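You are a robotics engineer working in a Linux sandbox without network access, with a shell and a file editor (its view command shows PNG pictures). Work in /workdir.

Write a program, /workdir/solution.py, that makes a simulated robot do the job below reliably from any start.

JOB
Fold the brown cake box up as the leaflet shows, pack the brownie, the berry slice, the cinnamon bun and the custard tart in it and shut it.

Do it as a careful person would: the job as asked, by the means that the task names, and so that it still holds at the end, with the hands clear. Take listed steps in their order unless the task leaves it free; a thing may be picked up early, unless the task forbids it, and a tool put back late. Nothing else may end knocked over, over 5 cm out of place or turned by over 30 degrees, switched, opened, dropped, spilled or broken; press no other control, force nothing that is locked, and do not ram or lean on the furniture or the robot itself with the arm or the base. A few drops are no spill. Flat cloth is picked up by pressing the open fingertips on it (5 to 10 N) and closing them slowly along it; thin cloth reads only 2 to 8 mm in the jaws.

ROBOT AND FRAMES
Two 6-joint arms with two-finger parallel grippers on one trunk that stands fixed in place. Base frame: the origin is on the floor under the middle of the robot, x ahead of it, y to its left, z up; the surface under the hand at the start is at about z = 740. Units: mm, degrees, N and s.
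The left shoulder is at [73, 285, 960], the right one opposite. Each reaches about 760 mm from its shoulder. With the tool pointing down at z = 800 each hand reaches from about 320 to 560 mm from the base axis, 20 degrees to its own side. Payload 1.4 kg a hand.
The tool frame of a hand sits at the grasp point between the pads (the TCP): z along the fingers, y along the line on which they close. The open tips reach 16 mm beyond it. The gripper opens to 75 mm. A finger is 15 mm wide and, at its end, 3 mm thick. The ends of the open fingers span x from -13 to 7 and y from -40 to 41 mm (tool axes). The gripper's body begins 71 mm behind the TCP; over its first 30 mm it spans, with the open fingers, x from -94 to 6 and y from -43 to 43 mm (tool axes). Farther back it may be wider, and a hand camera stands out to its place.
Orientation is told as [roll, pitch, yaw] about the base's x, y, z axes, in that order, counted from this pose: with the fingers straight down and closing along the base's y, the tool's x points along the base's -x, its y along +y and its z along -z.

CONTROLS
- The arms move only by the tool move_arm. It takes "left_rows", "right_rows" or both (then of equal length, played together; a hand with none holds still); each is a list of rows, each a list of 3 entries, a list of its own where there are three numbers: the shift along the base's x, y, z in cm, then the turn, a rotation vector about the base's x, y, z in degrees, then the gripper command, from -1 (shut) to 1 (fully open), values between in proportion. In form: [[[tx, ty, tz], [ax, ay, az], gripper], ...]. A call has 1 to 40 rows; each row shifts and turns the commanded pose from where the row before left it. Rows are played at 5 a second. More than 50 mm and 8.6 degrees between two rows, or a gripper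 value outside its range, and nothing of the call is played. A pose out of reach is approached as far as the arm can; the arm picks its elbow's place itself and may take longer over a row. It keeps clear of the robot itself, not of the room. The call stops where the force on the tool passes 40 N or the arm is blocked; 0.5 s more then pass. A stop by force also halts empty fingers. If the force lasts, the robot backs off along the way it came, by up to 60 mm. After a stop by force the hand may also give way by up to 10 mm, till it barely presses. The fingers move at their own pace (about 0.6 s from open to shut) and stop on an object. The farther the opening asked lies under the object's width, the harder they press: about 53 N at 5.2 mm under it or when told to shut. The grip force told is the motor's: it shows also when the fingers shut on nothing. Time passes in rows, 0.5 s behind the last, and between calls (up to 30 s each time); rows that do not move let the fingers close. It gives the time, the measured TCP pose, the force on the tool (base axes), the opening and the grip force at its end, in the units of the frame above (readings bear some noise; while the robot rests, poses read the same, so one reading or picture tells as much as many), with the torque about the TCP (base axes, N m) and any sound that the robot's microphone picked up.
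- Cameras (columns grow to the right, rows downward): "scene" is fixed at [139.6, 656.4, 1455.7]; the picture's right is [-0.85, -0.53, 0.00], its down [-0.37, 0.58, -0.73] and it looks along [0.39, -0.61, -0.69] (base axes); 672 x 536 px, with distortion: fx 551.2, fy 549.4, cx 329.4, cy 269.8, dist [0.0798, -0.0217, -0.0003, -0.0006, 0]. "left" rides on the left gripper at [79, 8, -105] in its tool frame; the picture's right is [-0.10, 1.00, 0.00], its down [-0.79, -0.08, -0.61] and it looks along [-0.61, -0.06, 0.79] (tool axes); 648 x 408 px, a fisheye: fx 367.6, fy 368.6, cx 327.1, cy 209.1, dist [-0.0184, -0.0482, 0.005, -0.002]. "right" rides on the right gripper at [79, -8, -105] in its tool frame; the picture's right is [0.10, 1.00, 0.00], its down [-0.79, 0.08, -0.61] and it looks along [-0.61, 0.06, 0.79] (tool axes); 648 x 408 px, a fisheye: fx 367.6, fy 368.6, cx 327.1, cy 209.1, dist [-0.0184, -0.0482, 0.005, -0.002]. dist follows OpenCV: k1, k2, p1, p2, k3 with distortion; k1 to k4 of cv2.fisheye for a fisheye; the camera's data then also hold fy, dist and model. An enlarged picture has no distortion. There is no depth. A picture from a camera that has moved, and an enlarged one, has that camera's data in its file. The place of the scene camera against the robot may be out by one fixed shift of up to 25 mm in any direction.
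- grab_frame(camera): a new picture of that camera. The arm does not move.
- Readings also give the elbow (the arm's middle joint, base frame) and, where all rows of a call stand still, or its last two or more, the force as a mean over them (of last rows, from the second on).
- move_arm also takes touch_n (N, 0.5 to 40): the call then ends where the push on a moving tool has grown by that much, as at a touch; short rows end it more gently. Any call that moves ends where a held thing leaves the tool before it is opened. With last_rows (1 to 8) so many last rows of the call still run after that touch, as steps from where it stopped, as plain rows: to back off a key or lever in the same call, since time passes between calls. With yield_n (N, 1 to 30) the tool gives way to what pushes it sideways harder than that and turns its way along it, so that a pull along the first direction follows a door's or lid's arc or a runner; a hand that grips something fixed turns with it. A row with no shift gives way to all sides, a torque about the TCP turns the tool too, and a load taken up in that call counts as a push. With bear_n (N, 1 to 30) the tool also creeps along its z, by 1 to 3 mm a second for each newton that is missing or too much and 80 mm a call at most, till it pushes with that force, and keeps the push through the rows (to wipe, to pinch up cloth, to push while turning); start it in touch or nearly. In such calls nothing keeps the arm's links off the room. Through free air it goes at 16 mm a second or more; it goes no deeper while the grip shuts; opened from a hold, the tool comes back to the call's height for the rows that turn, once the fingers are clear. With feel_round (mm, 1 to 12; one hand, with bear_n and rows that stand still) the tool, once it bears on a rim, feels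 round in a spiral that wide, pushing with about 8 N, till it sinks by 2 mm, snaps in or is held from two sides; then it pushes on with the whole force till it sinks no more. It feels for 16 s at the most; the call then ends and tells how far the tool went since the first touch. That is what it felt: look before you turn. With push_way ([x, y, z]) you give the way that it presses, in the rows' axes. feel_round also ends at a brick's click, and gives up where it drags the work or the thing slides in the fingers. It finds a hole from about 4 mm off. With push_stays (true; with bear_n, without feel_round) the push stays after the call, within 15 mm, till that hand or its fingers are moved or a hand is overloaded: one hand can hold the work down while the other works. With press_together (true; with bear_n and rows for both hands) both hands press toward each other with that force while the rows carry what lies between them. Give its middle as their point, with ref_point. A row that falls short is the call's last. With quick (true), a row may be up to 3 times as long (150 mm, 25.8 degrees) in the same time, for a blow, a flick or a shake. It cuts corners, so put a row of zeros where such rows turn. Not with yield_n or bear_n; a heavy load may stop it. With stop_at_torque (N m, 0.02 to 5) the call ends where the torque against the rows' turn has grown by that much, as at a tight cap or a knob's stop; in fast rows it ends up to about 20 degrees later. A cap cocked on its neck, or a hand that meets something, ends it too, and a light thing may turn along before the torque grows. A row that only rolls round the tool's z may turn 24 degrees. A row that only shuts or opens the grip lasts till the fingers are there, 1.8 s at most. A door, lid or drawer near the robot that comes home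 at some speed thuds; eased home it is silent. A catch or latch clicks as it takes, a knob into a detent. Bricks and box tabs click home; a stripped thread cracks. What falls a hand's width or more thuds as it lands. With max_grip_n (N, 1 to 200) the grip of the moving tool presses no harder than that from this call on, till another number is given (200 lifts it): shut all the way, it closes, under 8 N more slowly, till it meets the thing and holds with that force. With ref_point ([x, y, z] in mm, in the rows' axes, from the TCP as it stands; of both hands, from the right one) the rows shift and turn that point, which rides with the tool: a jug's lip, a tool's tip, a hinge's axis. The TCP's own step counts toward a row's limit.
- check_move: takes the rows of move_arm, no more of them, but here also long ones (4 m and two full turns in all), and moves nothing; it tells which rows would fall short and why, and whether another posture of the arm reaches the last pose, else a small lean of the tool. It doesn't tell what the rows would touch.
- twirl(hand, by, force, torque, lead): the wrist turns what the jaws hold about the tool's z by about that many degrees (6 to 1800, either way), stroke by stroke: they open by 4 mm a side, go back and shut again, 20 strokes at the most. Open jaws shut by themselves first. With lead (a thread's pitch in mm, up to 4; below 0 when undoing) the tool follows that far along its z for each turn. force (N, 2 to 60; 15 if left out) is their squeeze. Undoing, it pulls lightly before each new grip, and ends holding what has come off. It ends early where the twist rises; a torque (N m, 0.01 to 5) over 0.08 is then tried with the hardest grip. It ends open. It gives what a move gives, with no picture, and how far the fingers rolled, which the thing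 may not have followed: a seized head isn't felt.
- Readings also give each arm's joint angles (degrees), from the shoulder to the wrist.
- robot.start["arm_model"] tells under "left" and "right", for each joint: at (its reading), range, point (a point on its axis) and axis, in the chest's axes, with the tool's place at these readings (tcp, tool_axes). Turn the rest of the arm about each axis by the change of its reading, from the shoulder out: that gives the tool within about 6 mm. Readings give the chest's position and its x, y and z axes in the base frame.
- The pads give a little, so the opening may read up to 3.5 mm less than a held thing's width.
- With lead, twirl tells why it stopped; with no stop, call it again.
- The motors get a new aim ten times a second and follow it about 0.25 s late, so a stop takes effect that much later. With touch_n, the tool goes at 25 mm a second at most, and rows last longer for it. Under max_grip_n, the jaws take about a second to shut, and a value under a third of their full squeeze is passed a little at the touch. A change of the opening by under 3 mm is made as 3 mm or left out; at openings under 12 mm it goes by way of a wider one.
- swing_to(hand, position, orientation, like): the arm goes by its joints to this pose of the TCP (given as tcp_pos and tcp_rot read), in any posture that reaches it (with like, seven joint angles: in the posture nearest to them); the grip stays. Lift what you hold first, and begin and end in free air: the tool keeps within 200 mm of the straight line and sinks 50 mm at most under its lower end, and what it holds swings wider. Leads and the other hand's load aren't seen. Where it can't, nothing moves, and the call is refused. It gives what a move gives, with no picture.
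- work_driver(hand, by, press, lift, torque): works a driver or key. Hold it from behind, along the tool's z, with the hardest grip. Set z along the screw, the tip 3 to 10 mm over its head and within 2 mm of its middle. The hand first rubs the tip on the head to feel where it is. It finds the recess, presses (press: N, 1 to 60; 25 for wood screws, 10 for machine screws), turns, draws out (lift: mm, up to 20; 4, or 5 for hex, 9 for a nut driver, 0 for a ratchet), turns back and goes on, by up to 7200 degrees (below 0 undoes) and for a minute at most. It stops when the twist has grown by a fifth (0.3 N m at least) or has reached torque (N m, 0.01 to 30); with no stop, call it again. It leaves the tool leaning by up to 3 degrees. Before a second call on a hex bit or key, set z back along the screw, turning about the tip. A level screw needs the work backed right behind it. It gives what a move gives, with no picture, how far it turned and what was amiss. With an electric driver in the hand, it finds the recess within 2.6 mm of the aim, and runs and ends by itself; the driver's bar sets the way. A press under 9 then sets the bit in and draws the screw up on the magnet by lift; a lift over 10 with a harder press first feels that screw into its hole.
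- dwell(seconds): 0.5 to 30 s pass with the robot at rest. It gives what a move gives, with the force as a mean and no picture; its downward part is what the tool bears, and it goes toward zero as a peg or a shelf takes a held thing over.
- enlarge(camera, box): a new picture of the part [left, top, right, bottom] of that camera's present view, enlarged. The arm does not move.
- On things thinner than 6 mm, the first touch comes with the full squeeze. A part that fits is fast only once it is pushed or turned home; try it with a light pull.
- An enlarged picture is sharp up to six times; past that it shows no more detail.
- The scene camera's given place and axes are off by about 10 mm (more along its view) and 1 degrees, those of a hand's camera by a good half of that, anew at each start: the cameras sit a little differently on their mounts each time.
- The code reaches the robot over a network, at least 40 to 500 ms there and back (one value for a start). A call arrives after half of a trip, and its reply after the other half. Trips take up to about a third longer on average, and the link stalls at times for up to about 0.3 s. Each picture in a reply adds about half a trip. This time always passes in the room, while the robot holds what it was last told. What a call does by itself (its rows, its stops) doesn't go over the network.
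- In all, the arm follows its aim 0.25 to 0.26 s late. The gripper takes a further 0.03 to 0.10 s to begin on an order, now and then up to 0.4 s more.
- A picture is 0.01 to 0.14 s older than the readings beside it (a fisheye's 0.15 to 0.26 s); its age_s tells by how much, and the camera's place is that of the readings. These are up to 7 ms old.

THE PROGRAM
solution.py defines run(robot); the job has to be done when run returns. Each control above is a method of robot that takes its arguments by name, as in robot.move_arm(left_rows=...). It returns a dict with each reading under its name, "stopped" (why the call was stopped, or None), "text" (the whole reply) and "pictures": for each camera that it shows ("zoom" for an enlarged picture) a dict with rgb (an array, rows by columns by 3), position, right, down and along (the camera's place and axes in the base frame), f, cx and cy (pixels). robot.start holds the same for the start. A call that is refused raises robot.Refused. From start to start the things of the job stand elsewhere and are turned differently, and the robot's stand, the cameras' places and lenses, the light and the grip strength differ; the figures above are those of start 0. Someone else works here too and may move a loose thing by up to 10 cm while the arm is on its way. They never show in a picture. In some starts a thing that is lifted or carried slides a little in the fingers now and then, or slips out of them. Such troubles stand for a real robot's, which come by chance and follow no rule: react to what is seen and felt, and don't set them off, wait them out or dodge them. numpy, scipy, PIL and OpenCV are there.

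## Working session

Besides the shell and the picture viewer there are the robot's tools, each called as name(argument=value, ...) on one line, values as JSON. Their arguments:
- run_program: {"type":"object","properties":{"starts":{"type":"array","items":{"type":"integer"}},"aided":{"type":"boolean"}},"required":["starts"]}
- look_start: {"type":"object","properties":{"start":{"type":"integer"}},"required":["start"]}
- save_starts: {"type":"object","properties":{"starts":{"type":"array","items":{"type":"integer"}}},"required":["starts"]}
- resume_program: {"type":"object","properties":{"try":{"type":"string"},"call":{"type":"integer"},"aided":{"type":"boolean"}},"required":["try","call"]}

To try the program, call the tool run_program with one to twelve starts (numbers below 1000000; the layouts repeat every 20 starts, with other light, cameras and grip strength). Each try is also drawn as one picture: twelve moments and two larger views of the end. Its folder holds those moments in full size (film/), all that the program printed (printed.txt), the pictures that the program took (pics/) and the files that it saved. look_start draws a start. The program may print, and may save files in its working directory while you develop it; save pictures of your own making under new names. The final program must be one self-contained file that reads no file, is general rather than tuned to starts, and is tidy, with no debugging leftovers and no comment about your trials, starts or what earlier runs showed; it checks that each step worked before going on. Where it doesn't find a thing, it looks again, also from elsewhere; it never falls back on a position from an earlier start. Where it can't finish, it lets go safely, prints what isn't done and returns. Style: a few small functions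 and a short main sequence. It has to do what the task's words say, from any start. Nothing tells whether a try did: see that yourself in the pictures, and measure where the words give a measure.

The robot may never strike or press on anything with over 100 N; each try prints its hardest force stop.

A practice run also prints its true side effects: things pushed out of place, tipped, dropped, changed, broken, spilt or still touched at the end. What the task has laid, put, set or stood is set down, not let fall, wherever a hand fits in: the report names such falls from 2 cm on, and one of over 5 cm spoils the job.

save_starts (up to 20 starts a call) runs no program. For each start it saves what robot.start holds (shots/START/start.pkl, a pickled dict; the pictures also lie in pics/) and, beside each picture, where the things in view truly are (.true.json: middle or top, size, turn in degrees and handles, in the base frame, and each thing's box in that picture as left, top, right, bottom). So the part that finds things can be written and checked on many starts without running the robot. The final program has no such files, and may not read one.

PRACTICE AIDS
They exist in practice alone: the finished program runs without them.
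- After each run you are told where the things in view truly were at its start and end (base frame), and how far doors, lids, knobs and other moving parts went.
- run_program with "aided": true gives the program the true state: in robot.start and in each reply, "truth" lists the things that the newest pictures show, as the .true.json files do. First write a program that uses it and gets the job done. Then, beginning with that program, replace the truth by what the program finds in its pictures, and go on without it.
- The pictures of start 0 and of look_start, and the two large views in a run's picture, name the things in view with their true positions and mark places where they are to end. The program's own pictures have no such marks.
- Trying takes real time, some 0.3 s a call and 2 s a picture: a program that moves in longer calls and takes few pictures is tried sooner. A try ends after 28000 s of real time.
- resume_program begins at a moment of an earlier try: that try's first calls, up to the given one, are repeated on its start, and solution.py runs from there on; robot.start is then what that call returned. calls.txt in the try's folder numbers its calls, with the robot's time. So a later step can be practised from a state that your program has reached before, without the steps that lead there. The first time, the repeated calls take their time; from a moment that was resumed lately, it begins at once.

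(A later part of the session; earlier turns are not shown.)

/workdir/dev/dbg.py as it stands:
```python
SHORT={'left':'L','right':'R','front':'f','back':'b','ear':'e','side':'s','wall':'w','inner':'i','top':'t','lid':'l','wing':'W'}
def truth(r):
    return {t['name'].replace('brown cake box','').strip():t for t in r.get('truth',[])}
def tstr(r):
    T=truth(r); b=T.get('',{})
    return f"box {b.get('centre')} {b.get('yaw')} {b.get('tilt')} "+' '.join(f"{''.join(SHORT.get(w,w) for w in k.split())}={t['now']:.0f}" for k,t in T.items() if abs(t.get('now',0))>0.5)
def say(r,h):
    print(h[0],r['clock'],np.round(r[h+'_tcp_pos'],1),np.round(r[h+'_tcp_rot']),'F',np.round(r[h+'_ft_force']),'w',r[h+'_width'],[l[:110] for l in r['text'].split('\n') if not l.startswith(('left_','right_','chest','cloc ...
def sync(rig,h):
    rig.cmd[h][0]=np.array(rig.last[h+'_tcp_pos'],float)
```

```bash
cd /workdir; cat d3/core.py d3/dbg.py
```

```text
# ---------------------------------------------------------------- planning
# A track is a list of parts, a part a list of (pose, opening); the first part brings the hand to the card.
# A step offers its tracks as tracks(box, angles), each under a key.

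ELBOW_ROOM = 35
PARK = {hand: ik(hand, pose([250, 560 * s, 960], rot(Z, 50 * s) @ DOWN)) for hand, s in SIDE.items()}


def tool_pose(tips, way, camera):
    """The tool with the middle of its fingertips at a point, pointing this way, its camera toward that side."""
    z = unit(way)
    x = unit(camera - np.dot(camera, z) * z)
    return pose(np.asarray(tips, float) - 16 * z, np.column_stack([x, np.cross(z, x), z]))


def back(T, by):
    return T @ pose(-by * Z)


def above(T, by):
    return pose(by * Z) @ T


def cards(box, angles, but=()):
    """The panels that stand off the table, as solids."""
    return [SHAPES[name][0] @ inv(box @ T) for name, T in folded(angles).items() if name not in but and apply(T, SHAPES[name][1])[:, 2].max() > 9]


def other_arm(rig, hand):
    """Balls on the other arm, where it holds something or else where it is parked."""
    hand = OTHER[hand]
    return balls(hand, rig.joints(hand) if hand in rig.busy else PARK[hand], rig.width(hand))


def spare(rig, b, card):
    """The room round an arm's balls, in mm; a mm from the card counts as 3."""
    palm = b[:-11][b[:-11, 3] > 12]
    return min(clearance(b[:-3], BODY + rig.leaflet + rig.food), 3 * clearance(b, card), gap(palm, b[-3:]), (palm[:, 2] - palm[:, 3]).min() - TABLE + 10)


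def choices(rig, hand, tracks, moving=(), box=None, angles=None):
    """(room, key, balls on the arm's way) for each track that the hand could take; a degree left to a joint counts as 3 mm."""
    box, angles = rig.belief.box() if box is None else box, angles or rig.belief.angles()
    whole, still = cards(box, angles), cards(box, angles, moving)
    for key, track in tracks(box, angles):
        stops = [(ik(hand, T), width, still if i else whole) for i, part in enumerate(track) for T, width in part[:-1:max(1, len(part) // 4)] + part[-1:]]
        least = min(min(3 * margin(q), 2 * (q[2] - 30)) for q, _, _ in stops)
        if least > 0:
            way = [balls(hand, q, width) for q, width, _ in stops]
            yield min(least, *(spare(rig, b, stop[2]) for b, stop in zip(way, stops))), key, np.vstack(way)


def first_best(plans, enough):
    """Of plans that begin with their room, the first with enough, or else that with the most."""
    best = (-np.inf, None, None)
    for plan in plans:
        best = max(best, plan, key=lambda plan: plan[0])
        if best[0] >= enough:
            break
    return best


def roomiest(options, arm, enough=30):
    return first_best(((min(least, gap(way, arm) - ELBOW_ROOM), key, way) for least, key, way in options), enough)


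def roomiest_pair(lefts, rights, enough=25):
    """(room, the left hand's key, the right one's) for two hands that work at once."""
    lefts, rights = (sorted(options, key=lambda option: -min(option[0], enough)) for options in (lefts, rights))
    best = (-np.inf, None, None)
    for left, right in product(lefts, rights):
        if min(left[0], right[0], enough) > best[0]:
            best = max(best, (min(left[0], right[0], gap(left[2], right[2]) - ELBOW_ROOM), left[1], right[1]), key=lambda plan: plan[0])
    return best


def standing_room(rig, box, angles):
    """The room that the box would have on the table at this place."""
    P = apply(box, edge_points(folded(angles), slice(None, None, 3))[0])
    walls = apply(box, [[-87, -45, 0], [-87, 45, 0], [0, 91, 0]])[:, 0].min() - rig.table_edge
    return min(clearance(np.c_[P, np.zeros(len(P))], BODY + rig.leaflet + rig.food), walls + 25)


def best_place(rig, usual, work, enough=25, turn=8):
    """A place for the box near the usual (x, y, yaw), with room for it and, by work(box), for the hands."""
    offsets = np.array(list(product(range(-3, 4), range(-3, 4), range(-3, 4) if turn else [0])))
    best, now, angles = (-np.inf, None), rig.belief.box(), rig.belief.angles()
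    for offset in offsets[np.argsort((offsets**2).sum(1), kind='stable')]:
        x, y, yaw = usual + offset * [20, 25, turn]
        box = pose([x, y, now[2, 3]], rot(Z, yaw))
        least = min(standing_room(rig, B, angles) + more for B, more in zip(between(now, box, 3)[1:], (15, 0)))
        if least > best[0]:
            best = max(best, (min(least, work(box)), box), key=lambda b: b[0])
        if best[0] > enough - 1.5 * (offset**2).sum():
            break
    print('  place room %.0f' % best[0], untwist(best[1])[[0, 1, 5]])  # DEBUG
    return best[1]


# ---------------------------------------------------------------- moving

def follow(rig, hand, part, force=None, **options):
    if not rig.play({hand: [(rig.aim(hand, T, force), width) for T, width in part]}, **options):
        raise Trouble(f'the {hand} hand ran into something')


def joint_path(corners):
    """Joint angles a row apart, from the first of these to the last."""
    return [q for a, b in zip(corners, corners[1:]) if np.abs(b - a).max() > 0.01
            for q in np.linspace(a, b, int(np.abs((b - a) / [4.5, 4.5, 5, 7, 7, 7]).max()) + 2)[1:]]


def travel(rig, hand, goal, width):
    """Swings the arm to these joint angles, raised as far as it takes to clear what is in the way."""
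    start, card, arm = rig.joints(hand), cards(rig.belief.box(), rig.belief.angles()), balls(OTHER[hand], rig.joints(OTHER[hand]), 75)

    def raised(first, second, bend):
        up = np.array([0, -1, bend, 1 - bend, 0, 0])
        return joint_path([start, *np.clip([start + first * up, goal + second * up], LOW + 3, HIGH - 3), goal])

    def cost(path):
        return sum(max(0, 70 - min(spare(rig, b, card), gap(b, arm) - ELBOW_ROOM))**2 for b in (balls(hand, q, 75) for q in path)) + 300 * len(path)

    if np.abs(goal - start).max() > 1:
        path = min((raised(a, b, bend) for a in (0, 12, 28) for b in (0, 12, 28) for bend in (0, 0.6)), key=cost)
        if not rig.play({hand: [(fk(hand, q), width) for q in path]}, step=48, turn=8.4, max_grip_n=200):
            raise Trouble(f'the {hand} arm ran into something')
        rig.command[hand] = rig.reading(hand)


def park(rig, hand):
    if hand not in rig.busy and np.abs(rig.joints(hand) - PARK[hand]).max() > 6:
        travel(rig, hand, PARK[hand], 75)


def choose(rig, hand, tracks, moving=()):
    return needs_room(roomiest(choices(rig, hand, tracks, moving), other_arm(rig, hand)))[0]


def needs_room(plan):
    said('  room %.0f' % plan[0], *[p for p in plan[1:] if isinstance(p, tuple)])  # DEBUG
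    if plan[0] < -10:
        raise Trouble('there is no room to work')
    return plan[1:]


def go_to(rig, hand, tracks, key):
    park(rig, OTHER[hand])
    start, width = dict(tracks(rig.belief.box(), rig.belief.angles()))[key][0][0]
    travel(rig, hand, rig.joints_for(hand, start), width)


def approach(rig, hand, tracks, key):
    """Goes to the start of a track and looks there. Gives the track as the box is then seen."""
    belief, before = rig.belief, rig.belief.box()
    go_to(rig, hand, tracks, key)
    if not rig.look(hand):
        raise Trouble(f'the {hand} hand does not see the box')
    if np.linalg.norm(untwist(inv(before) @ belief.box()) * [1, 1, 1, 0, 0, 2]) > 35:
        raise Trouble('the box has been moved')
    return dict(tracks(belief.box(), belief.angles()))[key]


def press(rig, hand, T, force, at=TIP, deepest=15):
    """Builds up this push, a mostly downward one, at that point of the tool, over the pose T and not far under it."""
    for _ in range(8):
        pressed, height = -rig.push(hand)[2], (rig.tool(hand) - T)[2, 3]
        if pressed > -force[2] - 4 or height < -deepest:
            break
        rig.go(hand, above(T, height), force=force * min(1, (pressed + 10) / -force[2]), at=at, step=8)


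def withdraw(rig, hand):
    """Eases off, opens the hand and draws it up and away."""
    T, opening = rig.reading(hand), min(75, rig.width(hand) + 27)
    if np.abs(rig.joints(hand) - PARK[hand]).max() > 6:
        rig.play({hand: [(T, rig.opening[hand]), *[(T, opening)] * 3, (above(back(T, 50), 35), opening)]}, step=15, max_grip_n=200)
    rig.busy.discard(hand)


def between(A, B, count):
    """Poses from A to B, both lying flat."""
    turn = untwist(B @ inv(A))[5]
    return [pose(A[:3, 3] + f * (B - A)[:3, 3], rot(Z, f * turn) @ A[:3, :3]) for f in np.linspace(0, 1, count)]


class Stance:
    """A hand's way of working at a crease. In the crease's frame x points outward, away from the floor of the box.
    The fingers close along x, the camera lies toward c * y, and the hand leans toward the camera.
    Pad 1 is the outer one, pad -1 the inner one, 0 their middle."""

    def __init__(self, rig, hand, box, crease, offset, c, lean):
        _, at, axis, _ = PANELS[crease]
        self.rig, self.hand, self.crease, self.c, self.lean = rig, hand, crease, c, lean
        self.frame = box @ pose(np.array([*at, 0]) + offset * np.abs(axis), np.column_stack([np.cross(Z, axis), -axis, Z]))

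    def corner(self, pad, width):
        return np.array([np.interp(self.lean, [-5, 5], [-5, 6.5]), self.c * pad * width / 2, 16])

    def pose(self, x, z, width=0, tilt=0, pad=-1):
        """The tool's pose with that pad's tip at (x, z), the hand tilted inward."""
        R = rot(Y, -tilt) @ rot(X, -self.c * self.lean) @ np.column_stack([self.c * Y, self.c * X, -Z])
        return self.frame @ pose([x, 0, z] - R @ self.corner(pad, width), R)

    def part(self, keys):
        return [(self.pose(*key), key[2]) for key in keys]

    def stop(self, x, z, width=0, tilt=0, pad=-1, force=(0, 0), opening=None):
        aim = self.rig.aim(self.hand, self.pose(x, z, width, tilt, pad), self.frame[:3, [0, 2]] @ force, self.corner(pad, width))
        return aim, width if opening is None else opening

    def go(self, *stops, **options):
        if not self.rig.play({self.hand: stops}, **options):
            raise Trouble(f'the {self.hand} hand ran into something')

    def width(self):
        return self.rig.width(self.hand)

    def tip(self, pad=-1, more=0):
        return apply(inv(self.frame) @ self.rig.tool(self.hand), self.corner(pad, self.width() + more))[[0, 2]]

    def tilt(self):
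        return np.degrees(np.arcsin(self.c * self.rig.tool(self.hand)[2, 1]))

    def push(self):
        return self.rig.push(self.hand) @ self.frame[:3, [0, 2]]


def stances(rig, hand, crease, offsets, leans, parts):
    """The tracks that these parts, lists of (x, z, width, tilt), give in each stance."""
    def tracks(box, angles):
        for key in ((offset, c, lean) for lean in leans for offset in offsets for c in (-1, 1)):
            yield key, [Stance(rig, hand, box, crease, *key).part(keys) for keys in parts]
    return tracks


import pickle
np.set_printoptions(precision=1, suppress=True, linewidth=200)
LOG = []
TRUE = {}
NAMES = {'front wall': 'front', 'wall top': 'rim', 'inner wall': 'inner', 'back wall': 'back', 'lid': 'lid', 'lid flap': 'tuck'}
for _n, _s in (('left', -1), ('right', 1)):
    NAMES.update({_n + ' side': ('side', _s), _n + ' front ear': ('ear', _s, -1), _n + ' back ear': ('ear', _s, 1), _n + ' lid wing': ('wing', _s)})
def short(k): return k if isinstance(k, str) else k[0] + ''.join('-+'[s > 0] for s in k[1:])
def take(r):
    for t in r.get('truth') or []:
        n = t['name'].replace('brown cake box', '').strip()
        TRUE[NAMES.get(n, n or 'box')] = t
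def tang(k): return TRUE.get(k, {}).get('now', np.nan)
def tstr(r=None):
    if r: take(r)
    b = TRUE.get('box', {})
    return 'T[%s %s%s %s]' % (' '.join('%.0f' % v for v in b.get('centre', [])), b.get('yaw'), ' tilt%s' % b['tilt'] if b.get('tilt') else '', changed('T', {k: t['now'] for k, t in TRUE.items() if 'now' in t}))
SEEN = {}
def changed(kind, d):
    out = [(k, a) for k, a in d.items() if abs(a - SEEN.get((kind, k), 0)) > 2]
    SEEN.update({(kind, k): a for k, a in out})
    return ' '.join('%s=%.0f' % (short(k), a) for k, a in out)
def bstr(b, m=None):
    x = (b.mean if m is None else m)[b.at['box']]
    return 'B[%.0f %.0f %.1f %.1f %s]' % (*x[:3], x[5], changed('B', b.angles(m)))
def compare(b):
    out = [(k, a) for k, a in b.angles().items() if abs(a - SEEN.get(('C', k), 0)) > 3 or abs(a - tang(k)) > 4]
    SEEN.update({('C', k): a for k, a in out})
    x, t = b.mean[b.at['box']], TRUE.get('box', {})
    off = np.r_[x[:2], x[5]] - [*t.get('centre', [0, 0])[:2], t.get('yaw', 0)]
    print('    ', *['%s=%.0f/%.0f' % (short(k), a, tang(k)) for k, a in out], *['?' + short(k) for k in b.unsure()], '' if np.abs(off * [1, 1, 4]).max() < 18 else 'OFF %s' % off.round())
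def note(rig, ways):
    take(rig.last)
    odd = [re.sub(r' \(the readings.*|; the commanded pose is now the measured one|, approached as far as the arm can| on the tool passed its limit| \((left|right) hand\)', '', l)[:130] for l in rig.last['text'].split('\n') if not l.startswith(('left_', 'right_', 'chest', 'clock', 'stops so')) and 'joints allow' not in l and 'left the tool' not in l]
    if odd: print('  ! %.0f' % rig.last['clock'], odd)
    LOG.append({'r': {k: v for k, v in rig.last.items() if k != 'pictures'}, 'cmd': dict(rig.command)})
def noted(rig, name, pic, camera, belief, span):
    mean, (matched, sought) = belief.mean, belief.score
    take(rig.last)
    im = pic['rgb'].copy()
    i, uv, n, outline = visible_edges(pic, rig.belief.places(mean, camera))
    for p, o in zip(uv, outline): cv2.circle(im, tuple((p * 8).astype(int).tolist()), 8, (0, 255, 255) if o else (255, 0, 0), -1, cv2.LINE_AA, 3)
    k = len(LOG); cv2.imwrite('v%03d_%s.jpg' % (k, name), im[:, :, ::-1])
    LOG.append({'r': {k: v for k, v in rig.last.items() if k != 'pictures'}, 'pic': {k: v for k, v in pic.items() if k not in ('grey', 'brown', 'clear')}, 'cam': name, 'mean': mean, 'prior': (rig.belief.mean.copy(), rig.belief.cov.copy()), 'clear': np.packbits(pic['clear']), 'span': span, 'score': belief.score, 'mount': dict(rig.mount), 'told': rig.told, 'true': dict(TRUE)})
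    if VERBOSE or sought > 40 and matched < 0.5 * sought and rig.slate is not None: print('  v%03d %s %d/%d' % (k, name, matched, sought), bstr(rig.belief, mean), tstr())
def noted_cakes(views, labels, cakes):
    k = len(LOG); pic, cam = views[-1]
    LOG.append({'r': LOG[-1]['r'], 'cakes': cakes, 'cmd': None, 'views': [({a: v for a, v in p.items() if a not in ('grey', 'brown', 'clear')}, np.packbits(p['clear']), c) for p, c in views], 'true': dict(TRUE)})
    im = pic['rgb'].copy()
    for name, C in cakes.items():
        s = CAKES[name]
        P = np.array([[a * s[0] / 2, b * s[1] / 2, 22] for a, b in ((1, 1), (1, -1), (-1, -1), (-1, 1))]) if len(s) > 1 else np.array([[27 * np.cos(a), 27 * np.sin(a), 22] for a in np.arange(0, 6.3, 0.3)])
        cv2.polylines(im, [(project(pic, apply(inv(cam) @ C, P)) * 8).astype(np.int32)], True, (0, 255, 255), 1, cv2.LINE_AA, 3)
    cv2.imwrite('c%03d.jpg' % k, im[:, :, ::-1])
def trace(rig, l, r):
    TRACE.append('| L%d,%d %d R%d,%d %d: %.0f/%.0f/%.0f%s' % (*l.tip(1), l.push()[0], *r.tip(), r.push()[0], tang('back'), tang('lid'), tang('tuck'), ' TILT%s' % TRUE['box']['tilt'] if TRUE['box'].get('tilt') else ''))
def in_box():
    b = TRUE['box']; T = inv(pose(b['centre'], rot(Z, b['yaw'])))
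    print('    true:', *['%s %s %.0f%s' % (n[:3], apply(T, TRUE[n]['centre']).round().astype(int), TRUE[n]['yaw'] - b['yaw'], ' TILT%s' % TRUE[n]['tilt'] if TRUE[n].get('tilt') else '') for n in CAKES if n in TRUE])
VERBOSE = False
SAID = [None]
def said(*a):
    if a[1:] != SAID[0]: print(*a)
    SAID[0] = a[1:]
def tell(rig, hand, what=''):
    r = rig.last
    print('  ' + what, apply(inv(rig.belief.box()) @ rig.tool(hand), TIP).round(), 'w%.1f/%.0f' % (r[hand + '_width'], r[hand + '_gripper_force']), 'F', (rig.push(hand) @ rig.belief.box()[:3, :3]).round(), tstr())
def fine(*names): print('     ', ' '.join('%s=%.1f' % (short(k), tang(k)) for k in names))
def tips(rig, h):
    T = inv(rig.belief.box()) @ rig.tool(h); w = rig.width(h)
    return np.round(apply(T, [[0, -w / 2, 16], [0, w / 2, 16]]), 1)
def say(rig, h, what=''):
    r = rig.last
    print(what, '%.0fs' % r['clock'], h[0], *tips(rig, h), 'w%.1f/%.0fN' % (r[h + '_width'], r[h + '_gripper_force']), 'F', np.round(-np.array(r[h + '_ft_force']) @ rig.belief.box()[:3, :3]), tstr())
class Counted:
    def __init__(s, robot, n): s.r, s.n, s.start, s.Refused = robot, n, robot.start, robot.Refused
    def __getattr__(s, k):
        def f(**kw):
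            out = getattr(s.r, k)(**kw); s.n += 1; take(out); return out
        return f
def mark(rig, name):
    d = {k: v for k, v in rig.__dict__.items() if k not in ('robot', 'belief', 'last', 'view')}
    pickle.dump({'rig': d, 'belief': rig.belief.__dict__, 'last': {k: v for k, v in rig.last.items() if k != 'pictures'}, 'n': rig.robot.n, 'name': name, 'true': TRUE}, open('mark_%s.pkl' % name, 'wb'))
    print('== mark', name, 'call', rig.robot.n, '%.0fs' % rig.last['clock'], tstr())
STAGE = [None]
def stage(rig, name):
    """True if this stage is to be run."""
    if STAGE[0] in (None, name):
        STAGE[0] = None; mark(rig, name); return True
    return False
def run(robot):
    take(robot.start)
    if 'RESUME' in globals():
        import base64, zlib
        d = pickle.loads(zlib.decompress(base64.b64decode(RESUME)))
        rig = Rig.__new__(Rig); rig.clicks = 0; rig.__dict__.update(d['rig']); f = rig.__dict__.pop('furniture', None); rig.__dict__.update(dict(food=f[:1], leaflet=f[1:], cakes={}) if f else {}); rig.belief = Belief(); rig.belief.__dict__.update(d['belief'])
        rig.last, rig.robot, STAGE[0] = d['last'], Counted(robot, d['n']), d['name']; TRUE.update(d['true'])
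    else: rig = Rig(Counted(robot, 0))
    try: trial(rig)
    except Exception as e:
        import traceback; print('CRASH', repr(e), [(f.name, f.lineno) for f in traceback.extract_tb(e.__traceback__)][2:], tstr())
    finally: pickle.dump(LOG, open('log.pkl', 'wb'))
```

```bash
cd /workdir; cat d3/survey.py d3/carry.py d3/sides.py
```

```text
# ---------------------------------------------------------------- the table

CELL = 3.0
GRID = np.stack(np.meshgrid(np.arange(100, 860, CELL), np.arange(-520, 640, CELL), [TABLE + 4], indexing='ij'), -1)[:, :, 0]


def top_view(views, grid):
    """The colours at a grid of points, each from the nearest camera that shows it, as shares of the table's colour; else NaN."""
    colours, nearest = np.full(grid.shape, np.nan), np.full(grid.shape[:2], np.inf)
    for pic, camera in views:
        P = apply(inv(camera), grid)
        far, uv = np.linalg.norm(P, axis=2), project(pic, P)
        seen = (sample(np.pad(pic['clear'], 1).astype(np.float32), uv + 1) > 0.99) & (P[..., 2] > 0.6 * far)
        rgb = sample(pic['rgb'].astype(np.float32), uv) + 5
        plain = rgb[seen & (np.ptp(rgb, axis=2) < 0.2 * rgb.mean(2)) & (far < 1.3 * far[seen].min(initial=999) + 20)]
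        if len(plain) > 200:
            use = seen & (far < nearest)
            colours[use], nearest[use] = rgb[use] / np.median(plain[plain[:, 1] >= np.percentile(plain[:, 1], 35)], axis=0), far[use]
    return colours


def frame_round(points):
    """The frame and the half sizes of the smallest rectangle round points on the table."""
    middle, size, turn = cv2.minAreaRect(points[:, :2].astype(np.float32))
    return pose([*middle, TABLE], rot(Z, turn)), np.array(size) / 2


def leaflet_in(P):
    """The leaflet as a solid: it leans back from the straight edge that it shows to the robot."""
    ways = [rot(Z, a) @ X for a in range(-50, 51)]
    way = max(ways, key=lambda way: np.sum(P @ way < np.percentile(P @ way, 1) + 15))
    frame = pose(TABLE * Z + (np.percentile(P @ way, 1) - 5) * way, np.column_stack([way, np.cross(Z, way), Z]))
    x, y, _ = apply(inv(frame), P).T
    return block([0, y[x < 30].min() - 15, -50], [150, y[x < 30].max() + 15, 290], frame @ pose(R=rot(Y, 15)))


def table_edge_in(light, bare, start):
    """The x, toward the robot from start, where the brightness first changes all along y."""
    change = cv2.dilate(np.nan_to_num(np.abs(light[2:] - light[:-2])), np.ones((5, 1), np.uint8))
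    counted, x = (bare & grown(np.isfinite(light), -2))[1:-1], GRID[1:-1, 0, 0]
    share = ((change > 0.07) & counted).sum(1) / (counted.sum(1) + 40)
    return x[(x < start) & (share > 0.5)].max(initial=GRID[0, 0, 0]) - 5


def furnish(rig, views):
    """Finds the leaflet, the slate and the table's edge in pictures of the table."""
    colours, box = top_view(views, GRID), rig.belief.box()
    light, warmth = np.log(colours.mean(2)), np.log(colours[..., 0] / colours[..., 2])
    local = np.dstack([apply(inv(box), GRID)[..., :2], np.ones(light.shape + (2,))])
    blank = np.any([(local @ planes.T).max(2) < 12 for planes, _, _ in SHAPES.values()], axis=0)
    vivid, dark = grown((np.ptp(colours, axis=2) > 0.3 * colours.max(2)) & ~blank, -2), (light < -0.45) & ~blank
    slates = [p for p in patches(grown(grown(dark | grown(vivid, 3), -4), 4)) if 1500 < p.sum() < 7000 and (p & dark).sum() > 0.3 * p.sum()]
    if not slates:
        raise Trouble('the slate is not found')
    slate = max(slates, key=lambda p: (p & vivid).sum())
    rig.slate, half = frame_round(GRID[slate])
    rig.food = [block([*-half, 0], [*half, 36], rig.slate)]
    paper = grown(grown((light + 4 * warmth > 0.22) & ~blank & ~grown(slate, 5) & (GRID[..., 0] > box[0, 3]), -5), 5)
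    paper = max(patches(paper), key=lambda p: (p & vivid).sum(), default=paper)
    if paper.sum() > 500:
        rig.leaflet = [leaflet_in(GRID[paper])]
    rig.table_edge = table_edge_in(light, ~blank & ~grown(slate, 3), box[0, 3] - 40)
    return colours, slate, paper  # DEBUG


def table_views(rig):
    """Goes over the table with the hand cameras; gives each picture with its camera's pose, and whether it showed the box."""
    for hand, x, y, turn in (('left', 370, 260, -90), ('left', 370, 450, -90), ('left', 370, 80, -90), ('right', 370, -80, -75), ('right', 400, -280, 0)):
        if hand not in rig.busy:
            park(rig, OTHER[hand])
            travel(rig, hand, ik(hand, pose([x, y, TABLE + 225], rot(Z, turn) @ DOWN)), 75)
            found = rig.look(hand, shifted=0, spans=(0, 130) if rig.belief.spread('box')[0] < 50 else (250,))
            yield rig.view, found


def survey(rig):
    rig.look('left', spans=(250,))
    views, found = zip(*table_views(rig))
    if not any(found):
        raise Trouble('the box is not found')
    furnish(rig, views)
    print('edge', rig.table_edge, 'slate', untwist(rig.slate)[[0, 1, 5]], len(rig.leaflet), found, bstr(rig.belief))  # DEBUG


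def view_tracks(middle, bearing, box, angles):
    for turn, height in product((0, 20, -20, 40, -40), (215, 185)):
        way = rot(Z, bearing + turn) @ X
        yield (turn, height), [[(box @ tool_pose([0, middle, height] - 105 * way, -Z, -way), 75)]]


def inspect(rig):
    """Looks down on the box, from one side after another, till its place and its creases are known."""
    belief, seen = rig.belief, False
    on_lid = set(belief.unsure()) & set(family('back')) or belief.angles()['lid'] > 15
    for view in ((130, 0), (130, 50), (100, -50)) if on_lid else ((0, -90), (0, 0), (0, 70)):
        tracks = partial(view_tracks, *view)
        room, key, _ = roomiest(choices(rig, 'left', tracks), other_arm(rig, 'left'))
        if room > 0:
            go_to(rig, 'left', tracks, key)
            seen = rig.look('left', shifted=0 if seen else 10) or seen
            for crease, angle in belief.angles().items():
                belief.loosen(crease, 8 * (angle > 10 and not seen))
        if seen and not belief.unsure():
            break
    if not seen:
        belief.loosen('box', [60, 60, 0, 0, 0, 15])
        if not any(found for _, found in table_views(rig)):
            raise Trouble('the box is lost')
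    compare(belief)  # DEBUG


def past(rig, crease, angle):
    return lambda: rig.belief.angles()[crease] > angle and crease not in rig.belief.unsure()


def until(rig, task, done, step, tries=5):
    """Tries a step, and looks at the box after each try, till it is done."""
    for attempt in range(tries):
        if done():
            return
        try:
            step(attempt)
        except Trouble as trouble:
            print(f'Another try to {task}: {trouble}.')
            for hand in SIDE:
                withdraw(rig, hand)
        inspect(rig)
    if not done():
        raise Trouble(f'could not {task}')


# ---------------------------------------------------------------- shifting the box

HOME = (395, 190, 0)


def tipped(box, grasp, most):
    """The part in which a hand tips the box forward, over its front crease."""
    return [(above(box, min(2, a / 5)) @ hinge([0, -91.5, 0], X, a) @ grasp, 0) for a in np.linspace(0, most, 12 if most else 1)]


def carry_tracks(goal, tip, box, angles):
    for lean, s, v, c in product((20, 30, 10, 0) if tip else (0, 20, -20), (-1, 1), (-35,) if tip else (25, -25), (-1, 1)):
        if angles['side', s] > 55:
            grasp = folded({('side', s): min(88, angles['side', s])})['side', s] @ tool_pose([s * 110, v, 1.5], rot(Z, s * lean) @ (-s * X), c * Y)
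            yield (lean, s, v, c), ([(back(box @ grasp, 70), 60), (box @ grasp, 60)], [(B @ grasp, 0) for B in between(box, goal, 8)],
                                    tipped(goal, grasp, tip), [(goal @ grasp, 40), (back(goal @ grasp, 70), 40)])


def pinch(rig, hand, force=200):
    """Shuts a hand on card."""
    rig.grip(hand, 0, max_grip_n=force, wait=3 if force > 100 else 10)
    if rig.width(hand) < 1.2:
        raise Trouble(f'the {hand} hand missed the card')


def slide(rig, hand, goal):
    """Slides the box, which that hand holds, to a new place. Gives the hand's pose in the box's frame."""
    belief = rig.belief
    now = belief.box()
    grasp, far = inv(now) @ rig.tool(hand), np.linalg.norm(untwist(inv(now) @ goal))
    belief.mean[belief.at['box']] = untwist(goal)
    belief.loosen('box', np.array([1, 1, 0, 0, 0, 0.4]) * min(8, far / 4))
    follow(rig, hand, [(B @ grasp, 0) for B in between(now, goal, 8)], -1.5 * Z, step=15, turn=3, wait=1)
    return grasp


def carry(rig, goal, tip=0):
    """The left hand slides the box to a place by a side wall, and there tips it forward by that much."""
    tracks = partial(carry_tracks, goal, tip)
    come, *_, leave = approach(rig, 'left', tracks, choose(rig, 'left', tracks, PANELS))
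    follow(rig, 'left', come, step=20)
    pinch(rig, 'left')
    arc = tipped(goal, slide(rig, 'left', goal), tip)
    if tip:
        rig.belief.expect('front', 0.4 * tip, 10)
        follow(rig, 'left', arc + arc[::-1], step=15, turn=5)
    rig.grip('left', 40, wait=2)
    follow(rig, 'left', leave, step=20)


def room_for(rig, hand, steps, moving, box=None):
    """The room that a hand has for all of these steps' tracks."""
    arm = balls(OTHER[hand], PARK[OTHER[hand]], 0)
    return min(roomiest(choices(rig, hand, tracks, moving, box), arm)[0] for tracks in steps)


def drag_tracks(goal, box, angles):
    for turn, lean in product(range(0, 360, 45), (0, 20)):
        way = rot(Z, turn) @ X
        grasp = tool_pose([0, 20, CARD], -Z - np.tan(np.radians(lean)) * way, way)
        yield (turn, lean), ([(above(box @ grasp, 110), 60), (box @ grasp, 60)], [(B @ grasp, 60) for B in between(box, goal, 6)], [(above(goal @ grasp, 80), 60)])


def drag(rig, goal):
    """The left hand presses on the floor of the box and slides it to a place."""
    tracks = partial(drag_tracks, goal)
    come, way, leave = approach(rig, 'left', tracks, choose(rig, 'left', tracks))
    follow(rig, 'left', [(above(come[-1][0], 5), 60)], step=20)
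    press(rig, 'left', come[-1][0], -16 * Z)
    sunk = (rig.tool('left') - come[-1][0])[2, 3]
    rig.belief.mean[rig.belief.at['box']] = untwist(goal)
    rig.belief.loosen('box', [25, 25, 0, 0, 0, 6])
    follow(rig, 'left', [(above(T, sunk), width) for T, width in way], 6 * unit((way[-1][0] - way[0][0])[:3, 3]) - 16 * Z, step=10)
    follow(rig, 'left', leave, step=20)


def make_room(rig, steps, moving, usual=HOME):
    """Brings the box to where the left hand has room for these steps, unless it has that here."""
    belief, work = rig.belief, partial(room_for, rig, 'left', steps, moving)

    def worth(box):
        return min(work(box), standing_room(rig, box, belief.angles()) + 15, 115 - np.linalg.norm(box[:2, 3] - usual[:2]))

    if worth(belief.box()) < 15:
        move, goal = carry, best_place(rig, usual, work)
        if room_for(rig, 'left', [partial(carry_tracks, goal, 0)], PANELS) < 5:
            move, goal = drag, best_place(rig, (*usual[:2], untwist(belief.box())[5]), work, turn=0)
        if worth(goal) > worth(belief.box()) + 4:
            move(rig, goal)
            inspect(rig)


# ---------------------------------------------------------------- the side walls

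BITE = [[(-30, 85, 75, 0)], [(-18, 3, 75, -2), (-18, 3, 55, 42), (-55, 3, 75, 0), (-55, 3, 30, 42)]]


def side_tracks(rig, s):
    return stances(rig, 'left', ('side', s), (0, -35, 35), (10, 20, 0), BITE)


def behind(angle, r, off=4):
    """The point, in a crease's frame, that lies off the middle of a wall at that angle, on its outer side."""
    c, s = np.cos(np.radians(angle)), np.sin(np.radians(angle))
    return r * c + off * s, 1.5 + r * s - off * c


def nip(hand, width, tilts, push, grip):
    """A small step in which the hand closes and tilts about its inner fingertip, which keeps bearing on the floor."""
    opening, at = max(width, hand.width() - 6), hand.tip(-1, 6)
    hand.go(*[hand.stop(*at, (hand.width() + opening) / 2 + 6, tilt, force=(-push / 5, -push), opening=opening) for tilt in tilts], max_grip_n=grip)
    TRACE.append('%.0f' % tang(hand.crease))  # DEBUG


def bend(hand, inside, push, steep):
    """Takes the wall by its edge, then, once it can be closed on, by its outer face."""
    for tilts in (range(0, 19, 3), (21, 24, 27), (31, 34), (37, 40), *[(40,)] * 3)[:7 if steep else 3]:
        if hand.width() > 1.1 * inside:
            nip(hand, inside, tilts, push, 12)
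    reach, start = -hand.tip()[0], hand.tilt()
    if steep and hand.width() < 1.1 * inside + 12 and reach > 25:
        for angle in (116, 124, 131, 138):
            x, z = np.subtract(behind(angle, 0.66 * reach, 1.5), (-reach, 4))
            if np.hypot(x, z) < hand.width() - 2:
                tilt = np.degrees(np.arctan2(z, x))
                nip(hand, np.hypot(x, z), np.linspace(start, tilt, int(abs(tilt - start) / 3) + 2)[1:], push, 28)
                start = tilt


def bite(rig, s, attempt):
    """One fingertip holds the floor down; the other pad takes a side wall, and the hand tilts and closes."""
    belief, name, tracks = rig.belief, ('side', s), side_tracks(rig, s)
    make_room(rig, [tracks], family(name))
    key = choose(rig, 'left', tracks, family(name))
    approach(rig, 'left', tracks, key)
    hand, angle = Stance(rig, 'left', belief.box(), name, *key), belief.angles()[name]
    inside, push = min(55, 68 - 51 * np.cos(np.radians(angle - 4))), 22 if angle < 28 else 17
    level = (-1.7, -2.8, -0.6, -3.6)[attempt % 4] if angle < 4 else 0
    T = hand.pose(37.5 - inside, 3 + 0.65 * level, 75, level, 0)
    follow(rig, 'left', [(above(T, 75), 75), (above(T, 8), 75)], step=15, max_grip_n=200)
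    rig.settle('left', above(T, 8), 1.5)
    rig.go('left', T, step=4)
    press(rig, 'left', T, -push * Z, hand.corner(0 if angle < 4 else -1, 75), deepest=10)
    TRACE[:] = ['  bite %.0f:' % angle]  # DEBUG
    belief.expect(name, min(angle + 15, 85), 18)
    rig.grip('left', 60, max_grip_n=12, wait=3)
    try:  # DEBUG
        bend(hand, inside, push, angle > 28)
    finally:  # DEBUG
        print(*TRACE)  # DEBUG
    at, tilt, widths = hand.tip(-1, 6), hand.tilt(), [*np.arange(hand.width(), 75, 8), 75, 75]
    hand.go(*[hand.stop(*at, width + 6, tilt, force=(0, -5), opening=lag) for width, lag in zip(widths[1:], widths)],
            hand.stop(at[0], 45, 81, tilt, opening=75), hand.stop(*BITE[0][0]), step=20, max_grip_n=200)


TRACE = []  # DEBUG


def crease_tracks(most, box, angles):
    """Pinches the far side wall and lays it well over the floor."""
    for lean, c in product((0, 15, -15, 30), (-1, 1)):
        turn = [(box @ folded({('side', 1): a})['side', 1] @ tool_pose([108, 0, 1.5], rot(Z, lean) @ -X, c * Y), 0) for a in np.linspace(97, most, 9)]
        T = turn[0][0]
        yield (lean, c), ([(back(T, 60), 75), (T, 75)], turn, turn[::-1], [(T, 40), (back(T, 60), 40)])


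def crease_far_side(rig, attempt):
    tracks = partial(crease_tracks, 153)
    make_room(rig, [tracks], family(('side', 1)))
    roll_flap(rig, ('side', 1), tracks, 22)


def raise_sides(rig):
    until(rig, 'raise the right side wall', past(rig, ('side', 1), 66), partial(bite, rig, 1), 12)
    until(rig, 'crease the right side wall', past(rig, ('side', 1), 86.5), partial(crease_far_side, rig))
    until(rig, 'raise the left side wall', past(rig, ('side', -1), 71), partial(bite, rig, -1), 12)
```

```bash
cd /workdir; cat d3/flaps.py d3/front.py d3/lid.py
```

```text
# ---------------------------------------------------------------- ears and wings

def flap_pose(name, r, z, lean, c):
    """The tool's pose on the flat blank, pointing along a flap's crease, r out from it and z inward of the card."""
    _, at, axis, _ = PANELS[name]
    way, station = (-name[1] * X, 120) if name[0] == 'ear' else (-Y, 282)
    out = np.cross(Z, axis)
    return tool_pose([*at, CARD / 2] - station * way + r * out + z * Z, rot(np.cross(way, out), lean) @ way, c * out)


def roll_tracks(name, mosts, box, angles):
    """Pinches a flap, turns it about its crease and back to where it will rest, and lets go."""
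    carrier, radius = (('side', name[1]), 46) if name[0] == 'ear' else ('back', 32)
    for most, ahead, raised, lean, c in product(mosts, (12, 30), (0, 20, -15) if carrier == 'back' else (0, -8), (0, -20, 15, -35), (-1, 1)):
        def at(a, f=1):
            return box @ folded({**angles, carrier: angles[carrier] + raised * f, name: a})[name] @ flap_pose(name, radius + 2 * c, 0, lean, c)

        now, rest = angles[name] + ahead, 0.6 * most - 6
        yield (most, ahead, raised, lean, c), (
            [(back(at(now, 0), 50), 62), (at(now, 0), 62)], [(at(a, min(1, i / 6)), 0) for i, a in enumerate(np.linspace(now, most, 13))],
            [(at(a, f), 0) for a, f in zip(np.linspace(most, rest, 7), np.linspace(1, 0, 7))], [(at(rest, 0), 28), (back(at(rest, 0), 50), 28)])


def fork_tracks(name, box, angles):
    """Straddles the panel that bears a flap, and sweeps the flap down on it, with some mm more for the arms' give."""
    parent, give = box @ folded(angles)[PANELS[name][0]], 20 if name[0] == 'wing' else 6
    for lean in (0, -25, 25):
        for c in (-1, 1):
            def at(r, z, out=0):
                return back(parent @ flap_pose(name, r + 12 + 6 * c, z / 2 - 5, lean, c), out), z + 10

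            sweep = [at(34 * np.cos(a) - give * f, 34 * np.sin(a)) for a, f in zip(np.radians([70, 90, 115, 140]), (0.3, 0.65, 0.85, 1))]
            yield (lean, c), ([at(0, 40, 75), at(38, 34, 45), at(38, 30)], sweep, [at(-40, 44), at(0, 48), at(25, 48), at(25, 48, 45), at(0, 40, 75)])


def reach_flap(rig, name, tracks):
    """Brings the open left hand to a flap; gives the rest of its track."""
    moving = family(wall_of(name))
    come, *rest = approach(rig, 'left', tracks, choose(rig, 'left', tracks, moving))
    follow(rig, 'left', come, step=20)
    for crease in moving:
        rig.belief.loosen(crease, 12 if PANELS[crease][0] == name else 7 if crease in ('back', 'lid') else 1.5)
    now = rig.belief.angles()[name]
    rig.belief.expect(name, (now + 95) / 2, abs(95 - now) / 4 + 6)
    return rest


def roll_flap(rig, name, tracks, force=0):
    turn, unturn, leave = reach_flap(rig, name, tracks)
    pinch(rig, 'left')
    follow(rig, 'left', turn[:-3], -min(force, 10) * Z, step=12, turn=6)
    follow(rig, 'left', turn[-3:], -force * Z, step=12, turn=6)
    print('  rolled %.0f w%.1f' % (tang(name), rig.width('left')), rig.push('left').round())  # DEBUG
    follow(rig, 'left', unturn, step=12)
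    rig.grip('left', leave[0][1], wait=2)
    follow(rig, 'left', leave, step=20)


def squeeze_flap(rig, name):
    sweep, leave = reach_flap(rig, name, partial(fork_tracks, name))
    follow(rig, 'left', sweep, step=8)
    pinch(rig, 'left', 30)
    print('  squeezed %.0f w%.1f' % (tang(name), rig.width('left')))  # DEBUG
    rig.grip('left', 50, max_grip_n=200, wait=2)
    follow(rig, 'left', leave, step=15)


def fold_ear(rig, name, attempt):
    tracks = partial(roll_tracks, name, (166,) if rig.belief.angles()[name] > 45 else (166, 120))
    make_room(rig, [tracks], family(wall_of(name)))
    roll_flap(rig, name, tracks, 10)


def fold_ears(rig):
    for name in product(['ear'], (-1, 1), (1, -1)):
        until(rig, 'fold an ear in', past(rig, name, 85), partial(fold_ear, rig, name), 7)


# ---------------------------------------------------------------- the front wall

ROLL = [[(30, 135, 0, 0), (100, 110, 0, -20), (125, 70, 0, -40)],
        [(118, 10, 0, -50), (92, 9, 0, -50), (80, 30, 0, -50), (58, 60, 40, -50), (28, 80, 66, -48), (0, 86, 66, -45)],
        [(-18, 82, 66, -42), (-30, 68, 59, -32), (-36, 55, 49, -20), (-35, 41, 40, -8), (-28, 29, 31, 0), (-21, 21, 22, 0)],
        [(-28, 8, 30, 3), (-7, 8, 9, -4), (-25, 110, 45, 0)]]
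ROLL_PUSH = [(0, 0)] * 4 + [(-3, 0), (-4, 0), (-5, -2), (-5, -4), (-4, -5), (-2, -5), (0, -5), (0, -5)]


def roll_over_tracks(rig):
    return stances(rig, 'right', 'front', (15, 0), (15, 28), ROLL)


def hold_tracks(box, angles):
    """Holds the near side wall upright."""
    for lean, v, c in product((50, 35), (25, 0), (1, -1)):
        flared, upright = (box @ folded({('side', -1): a})['side', -1] @ tool_pose([-116, v, 1.5], rot(Z, -lean) @ X, c * Y) for a in (82, 93))
        yield (lean, v, c), [[(above(flared, 70), 66), (flared, 66)], [(upright, 0)]]


def front_plan(rig, box=None):
    return roomiest_pair(choices(rig, 'left', hold_tracks, family(('side', -1)), box), choices(rig, 'right', roll_over_tracks(rig), PANELS, box))


def sight(rig, hand, tracks, key):
    """Comes along the first part of a track, looking at each of its stops."""
    for i in range(1, len(approach(rig, hand, tracks, key)[0])):
        follow(rig, hand, [dict(tracks(rig.belief.box(), rig.belief.angles()))[key][0][i]], step=25)
        rig.look(hand, spans=(0,))


def close_wall(hand):
    """The fingers reach down on both sides of the front wall and close its two layers."""
    hand.go(hand.stop(1.5, 20, 30, 3, 1), hand.stop(1.5, 8, 30, 3, 1, (0, -2)), step=4, turn=3)
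    for width, tilt in ((24, 0), (20, -2), (16, -4), (12, -4), (8, -3), (0, 0)):
        hand.go(hand.stop(1.5, 8, max(width, 9), tilt, 1, opening=width), step=3, turn=3)
    for grip in (25, 12):
        hand.go(hand.stop(-3, hand.tip()[1] - 1, pad=0, force=(0, -grip / 2)), step=3, max_grip_n=grip, wait=3)
    print('  closed w%.1f' % hand.width(), *['%.0f' % tang(c) for c in ('front', 'rim', 'inner', ('side', 1))])  # DEBUG
    hand.go(hand.stop(-3, 22, 45, pad=0), hand.stop(-3, 110, 45, pad=0), step=15, max_grip_n=200)


def seat_tabs(rig, key):
    """Presses on the front wall's rim till both tabs have clicked home."""
    for offset in (key[0], 45, -20):
        if rig.clicks < 2:
            hand = Stance(rig, 'right', rig.belief.box(), 'front', offset, *key[1:])
            hand.go(hand.stop(-6, 85), step=15, wait=2)
            rig.settle('right', hand.pose(-6, 60))
            for push in (6, 12, 20, 26):
                if rig.clicks < 2:
                    hand.go(hand.stop(-6, min(hand.tip()[1], 56), force=(0, -push)), step=4)
            hand.go(hand.stop(-6, 100))


def roll_front(rig):
    """With the left hand holding the box, the right one lifts the front wall and rolls the inner wall over the ears."""
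    belief, (left, right) = rig.belief, needs_room(front_plan(rig))
    come, hold = approach(rig, 'left', hold_tracks, left)
    follow(rig, 'left', come, step=20)
    pinch(rig, 'left')
    rig.busy.add('left')
    follow(rig, 'left', hold, -5 * Z, turn=4)
    press(rig, 'left', hold[0][0], -16 * Z)
    belief.expect(('side', -1), 92, 2)
    sight(rig, 'right', roll_over_tracks(rig), right)
    hand, rig.clicks = Stance(rig, 'right', belief.box(), 'front', *right), 0
    for crease, angle, spread in (('front', 55, 15), ('rim', 45, 15), ('inner', 40, 22), (('side', -1), 80, 7)):
        belief.expect(crease, angle, spread)
    for key, push in zip(ROLL[1] + ROLL[2], ROLL_PUSH):
        hand.go(hand.stop(*key, force=push), step=10 if key[0] >= 0 else 8, turn=4)
        TRACE.append('%.0f/%.0f/%.0f' % (tang('front'), tang('rim'), tang('inner')))  # DEBUG
    print(' ', *TRACE[-8:])  # DEBUG
    close_wall(hand)
    seat_tabs(rig, right)
    if rig.clicks:
        for crease, angle in (('front', 90), ('rim', 82), ('inner', 98), *[(c, 90) for s in (-1, 1) for c in (('side', s), ('ear', s, -1))]):
            belief.expect(crease, angle, 6 if crease == 'front' else 2)
    withdraw(rig, 'left')


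def fold_front(rig, attempt):
    """First tips the box over its front crease, so that the front wall stands off the table."""
    flat = rig.belief.angles()['front'] < 11
    if flat or front_plan(rig)[0] < 0 and attempt % 2:
        carry(rig, best_place(rig, (370, 170, 5), lambda box: front_plan(rig, box)[0]), min(44 + 4 * attempt, 52) * flat)
    else:
        roll_front(rig)


def raise_front(rig):
    until(rig, 'fold the front wall', lambda: rig.clicks > 1 and rig.belief.angles()['front'] > 83, partial(fold_front, rig), 7)


# ---------------------------------------------------------------- the lid

LIFT_LID = [[(305, 80, 0, -35), (300, 9, 0, -35)], [(252, 9, 0, -35)],
            [(x, z, 0, -35) for x, z in ((236, 18), (222, 65), (191, 110), (150, 146), (108, 167), (65, 176), (15, 176), (-18, 171))],
            [(40, 175, 0, -35), (130, 170, 0, -35), (220, 130, 0, -40)]]
LIFT_BACK = [[(265, 75, 0, -50), (200, 25, 0, -55)], [(36, 24, 0, -50)],
             [(*behind(a, 38), 0, tilt) for a, tilt in ((45, -50), (60, -45), (75, -38), (90, -32), (113, -30))], [(60, 50, 0, -35), (120, 110, 0, -35)]]


def grip_tracks(box, angles):
    """Takes the front wall from above."""
    for lean, u, c in product((30, 40), (0, -30), (-1, 1)):
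        T = box @ tool_pose([u, -88, 22], rot(Y, -lean) @ -Z, c * X)
        yield (lean, u, c), [[(back(T, 75), 36), (T, 36)]]


def bear_down(rig):
    """The hand that holds the front wall presses the middle of the floor on the table."""
    T = rig.belief.box() @ rig.grasp
    at = apply(inv(rig.grasp), [0, -15, 0])
    rig.go('right', above(T, (rig.tool('right') - T)[2, 3]), force=-10 * Z, at=at, step=8)
    press(rig, 'right', T, -17 * Z, at)


def take_box(rig, usual, work):
    """The right hand takes the box by its front wall and slides it to a place with room by work(box)."""
    if 'right' not in rig.busy:
        rig.grip_key = choose(rig, 'right', grip_tracks)
        follow(rig, 'right', approach(rig, 'right', grip_tracks, rig.grip_key)[0], step=20)
        pinch(rig, 'right')
        rig.busy.add('right')
    park(rig, 'left')
    rig.grasp = slide(rig, 'right', best_place(rig, usual, lambda box: min(work(box), holding(rig, box)[0]), 13))


def holding(rig, box):
    """(room, key, balls) of the right arm as it holds the box at this place."""
    return first_best(choices(rig, 'right', lambda *state: [(rig.grip_key, dict(grip_tracks(*state))[rig.grip_key])], PANELS, box), 0)


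def hold_box(rig, steps, usual):
    """Holds the box down at a place where the left hand has room for these steps."""
    if 'right' not in rig.busy or work_room(rig, steps, None) < 8:
        take_box(rig, usual, partial(work_room, rig, steps))
        bear_down(rig)


def shift_box(rig, usual, work):
    take_box(rig, usual, work)
    withdraw(rig, 'right')


def work_room(rig, steps, box):
    arm = holding(rig, box)[2]
    return -np.inf if arm is None else min(roomiest(choices(rig, 'left', tracks, family('back'), box), arm)[0] for tracks in steps)


def lift(rig, crease, parts, attempt):
    """The right hand tips the lid off the table; the left fingertips go under it and sweep it up."""
    belief, tracks = rig.belief, stances(rig, 'left', 'back', (0, -30), (20, 35, 5, -10), parts)
    hold_box(rig, [tracks], (390, 130, 5))
    come, under, sweep, leave = approach(rig, 'left', tracks, choose(rig, 'left', tracks, family('back')))
    rig.grasp = inv(belief.box()) @ rig.tool('right')
    follow(rig, 'left', come, step=20)
    follow(rig, 'right', [(belief.box() @ hinge([0, -93, 0], X, a) @ rig.grasp, 0) for a in (0, 6, 12)], -4 * Z, turn=3)
    follow(rig, 'left', under, step=12)
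    follow(rig, 'right', [(belief.box() @ rig.grasp, 0)], -8 * Z, turn=3)
    bear_down(rig)
    belief.expect(crease, 35 if crease == 'lid' else 20, 15)
    belief.loosen('lid' if crease == 'back' else 'back', 6)
    follow(rig, 'left', sweep, step=12)
    print('  lifted %.0f %.0f' % (tang('back'), tang('lid')))  # DEBUG
    follow(rig, 'left', leave, step=20)


def fold_wing(rig, name, attempt):
    roll, fork = partial(roll_tracks, name, (135,)), partial(fork_tracks, name)
    flat = rig.belief.angles()[name] < (42, 61)[attempt % 2]
    hold_box(rig, [roll, fork] if flat else [fork], (430, 170, 0) if name[1] < 0 else (375, 140, 30))
    roll_flap(rig, name, roll) if flat else squeeze_flap(rig, name)


def tuck_tracks(box, angles):
    """Pinches the tuck, and lowers the lid as it turns the tuck about its crease."""
    for low, lean, c in product((38, 28), (40, 20), (-1, 1)):
        def at(a, f):
            lowered = {'back': angles['back'] * (1 - f) + 3 * f, 'lid': angles['lid'] * (1 - f) + low * f, 'tuck': a}
            return box @ folded({**angles, **lowered})['tuck'] @ tool_pose([0, 329, 1.5], rot(Z, lean) @ -Y, c * X)

        now = angles['tuck'] + 15
        yield (low, lean, c), ([(back(at(now, 0), 70), 70), (at(now, 0), 70)], [(at(a, f), 0) for a, f in zip(np.linspace(now, 118, 10), np.linspace(0, 1, 10))],
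                               [(at(a, f), 0) for a, f in zip(np.linspace(118, 62, 7), np.linspace(1, 0.2, 7))], [(at(62, 0.2), 40), (back(at(62, 0.2), 70), 40)])


def fold_tuck(rig, attempt):
    hold_box(rig, [tuck_tracks], (400, 170, 0))
    roll_flap(rig, 'tuck', tuck_tracks)


def raise_lid(rig):
    until(rig, 'raise the lid', past(rig, 'lid', 35), partial(lift, rig, 'lid', LIFT_LID))
    until(rig, 'raise the back wall', past(rig, 'back', 17), partial(lift, rig, 'back', LIFT_BACK))


def fold_lid_flaps(rig):
    for name in ('wing', -1), ('wing', 1):
        until(rig, 'fold a wing in', past(rig, name, 87), partial(fold_wing, rig, name), 7)
    until(rig, 'fold the tuck in', past(rig, 'tuck', 50), partial(fold_tuck, rig))
```

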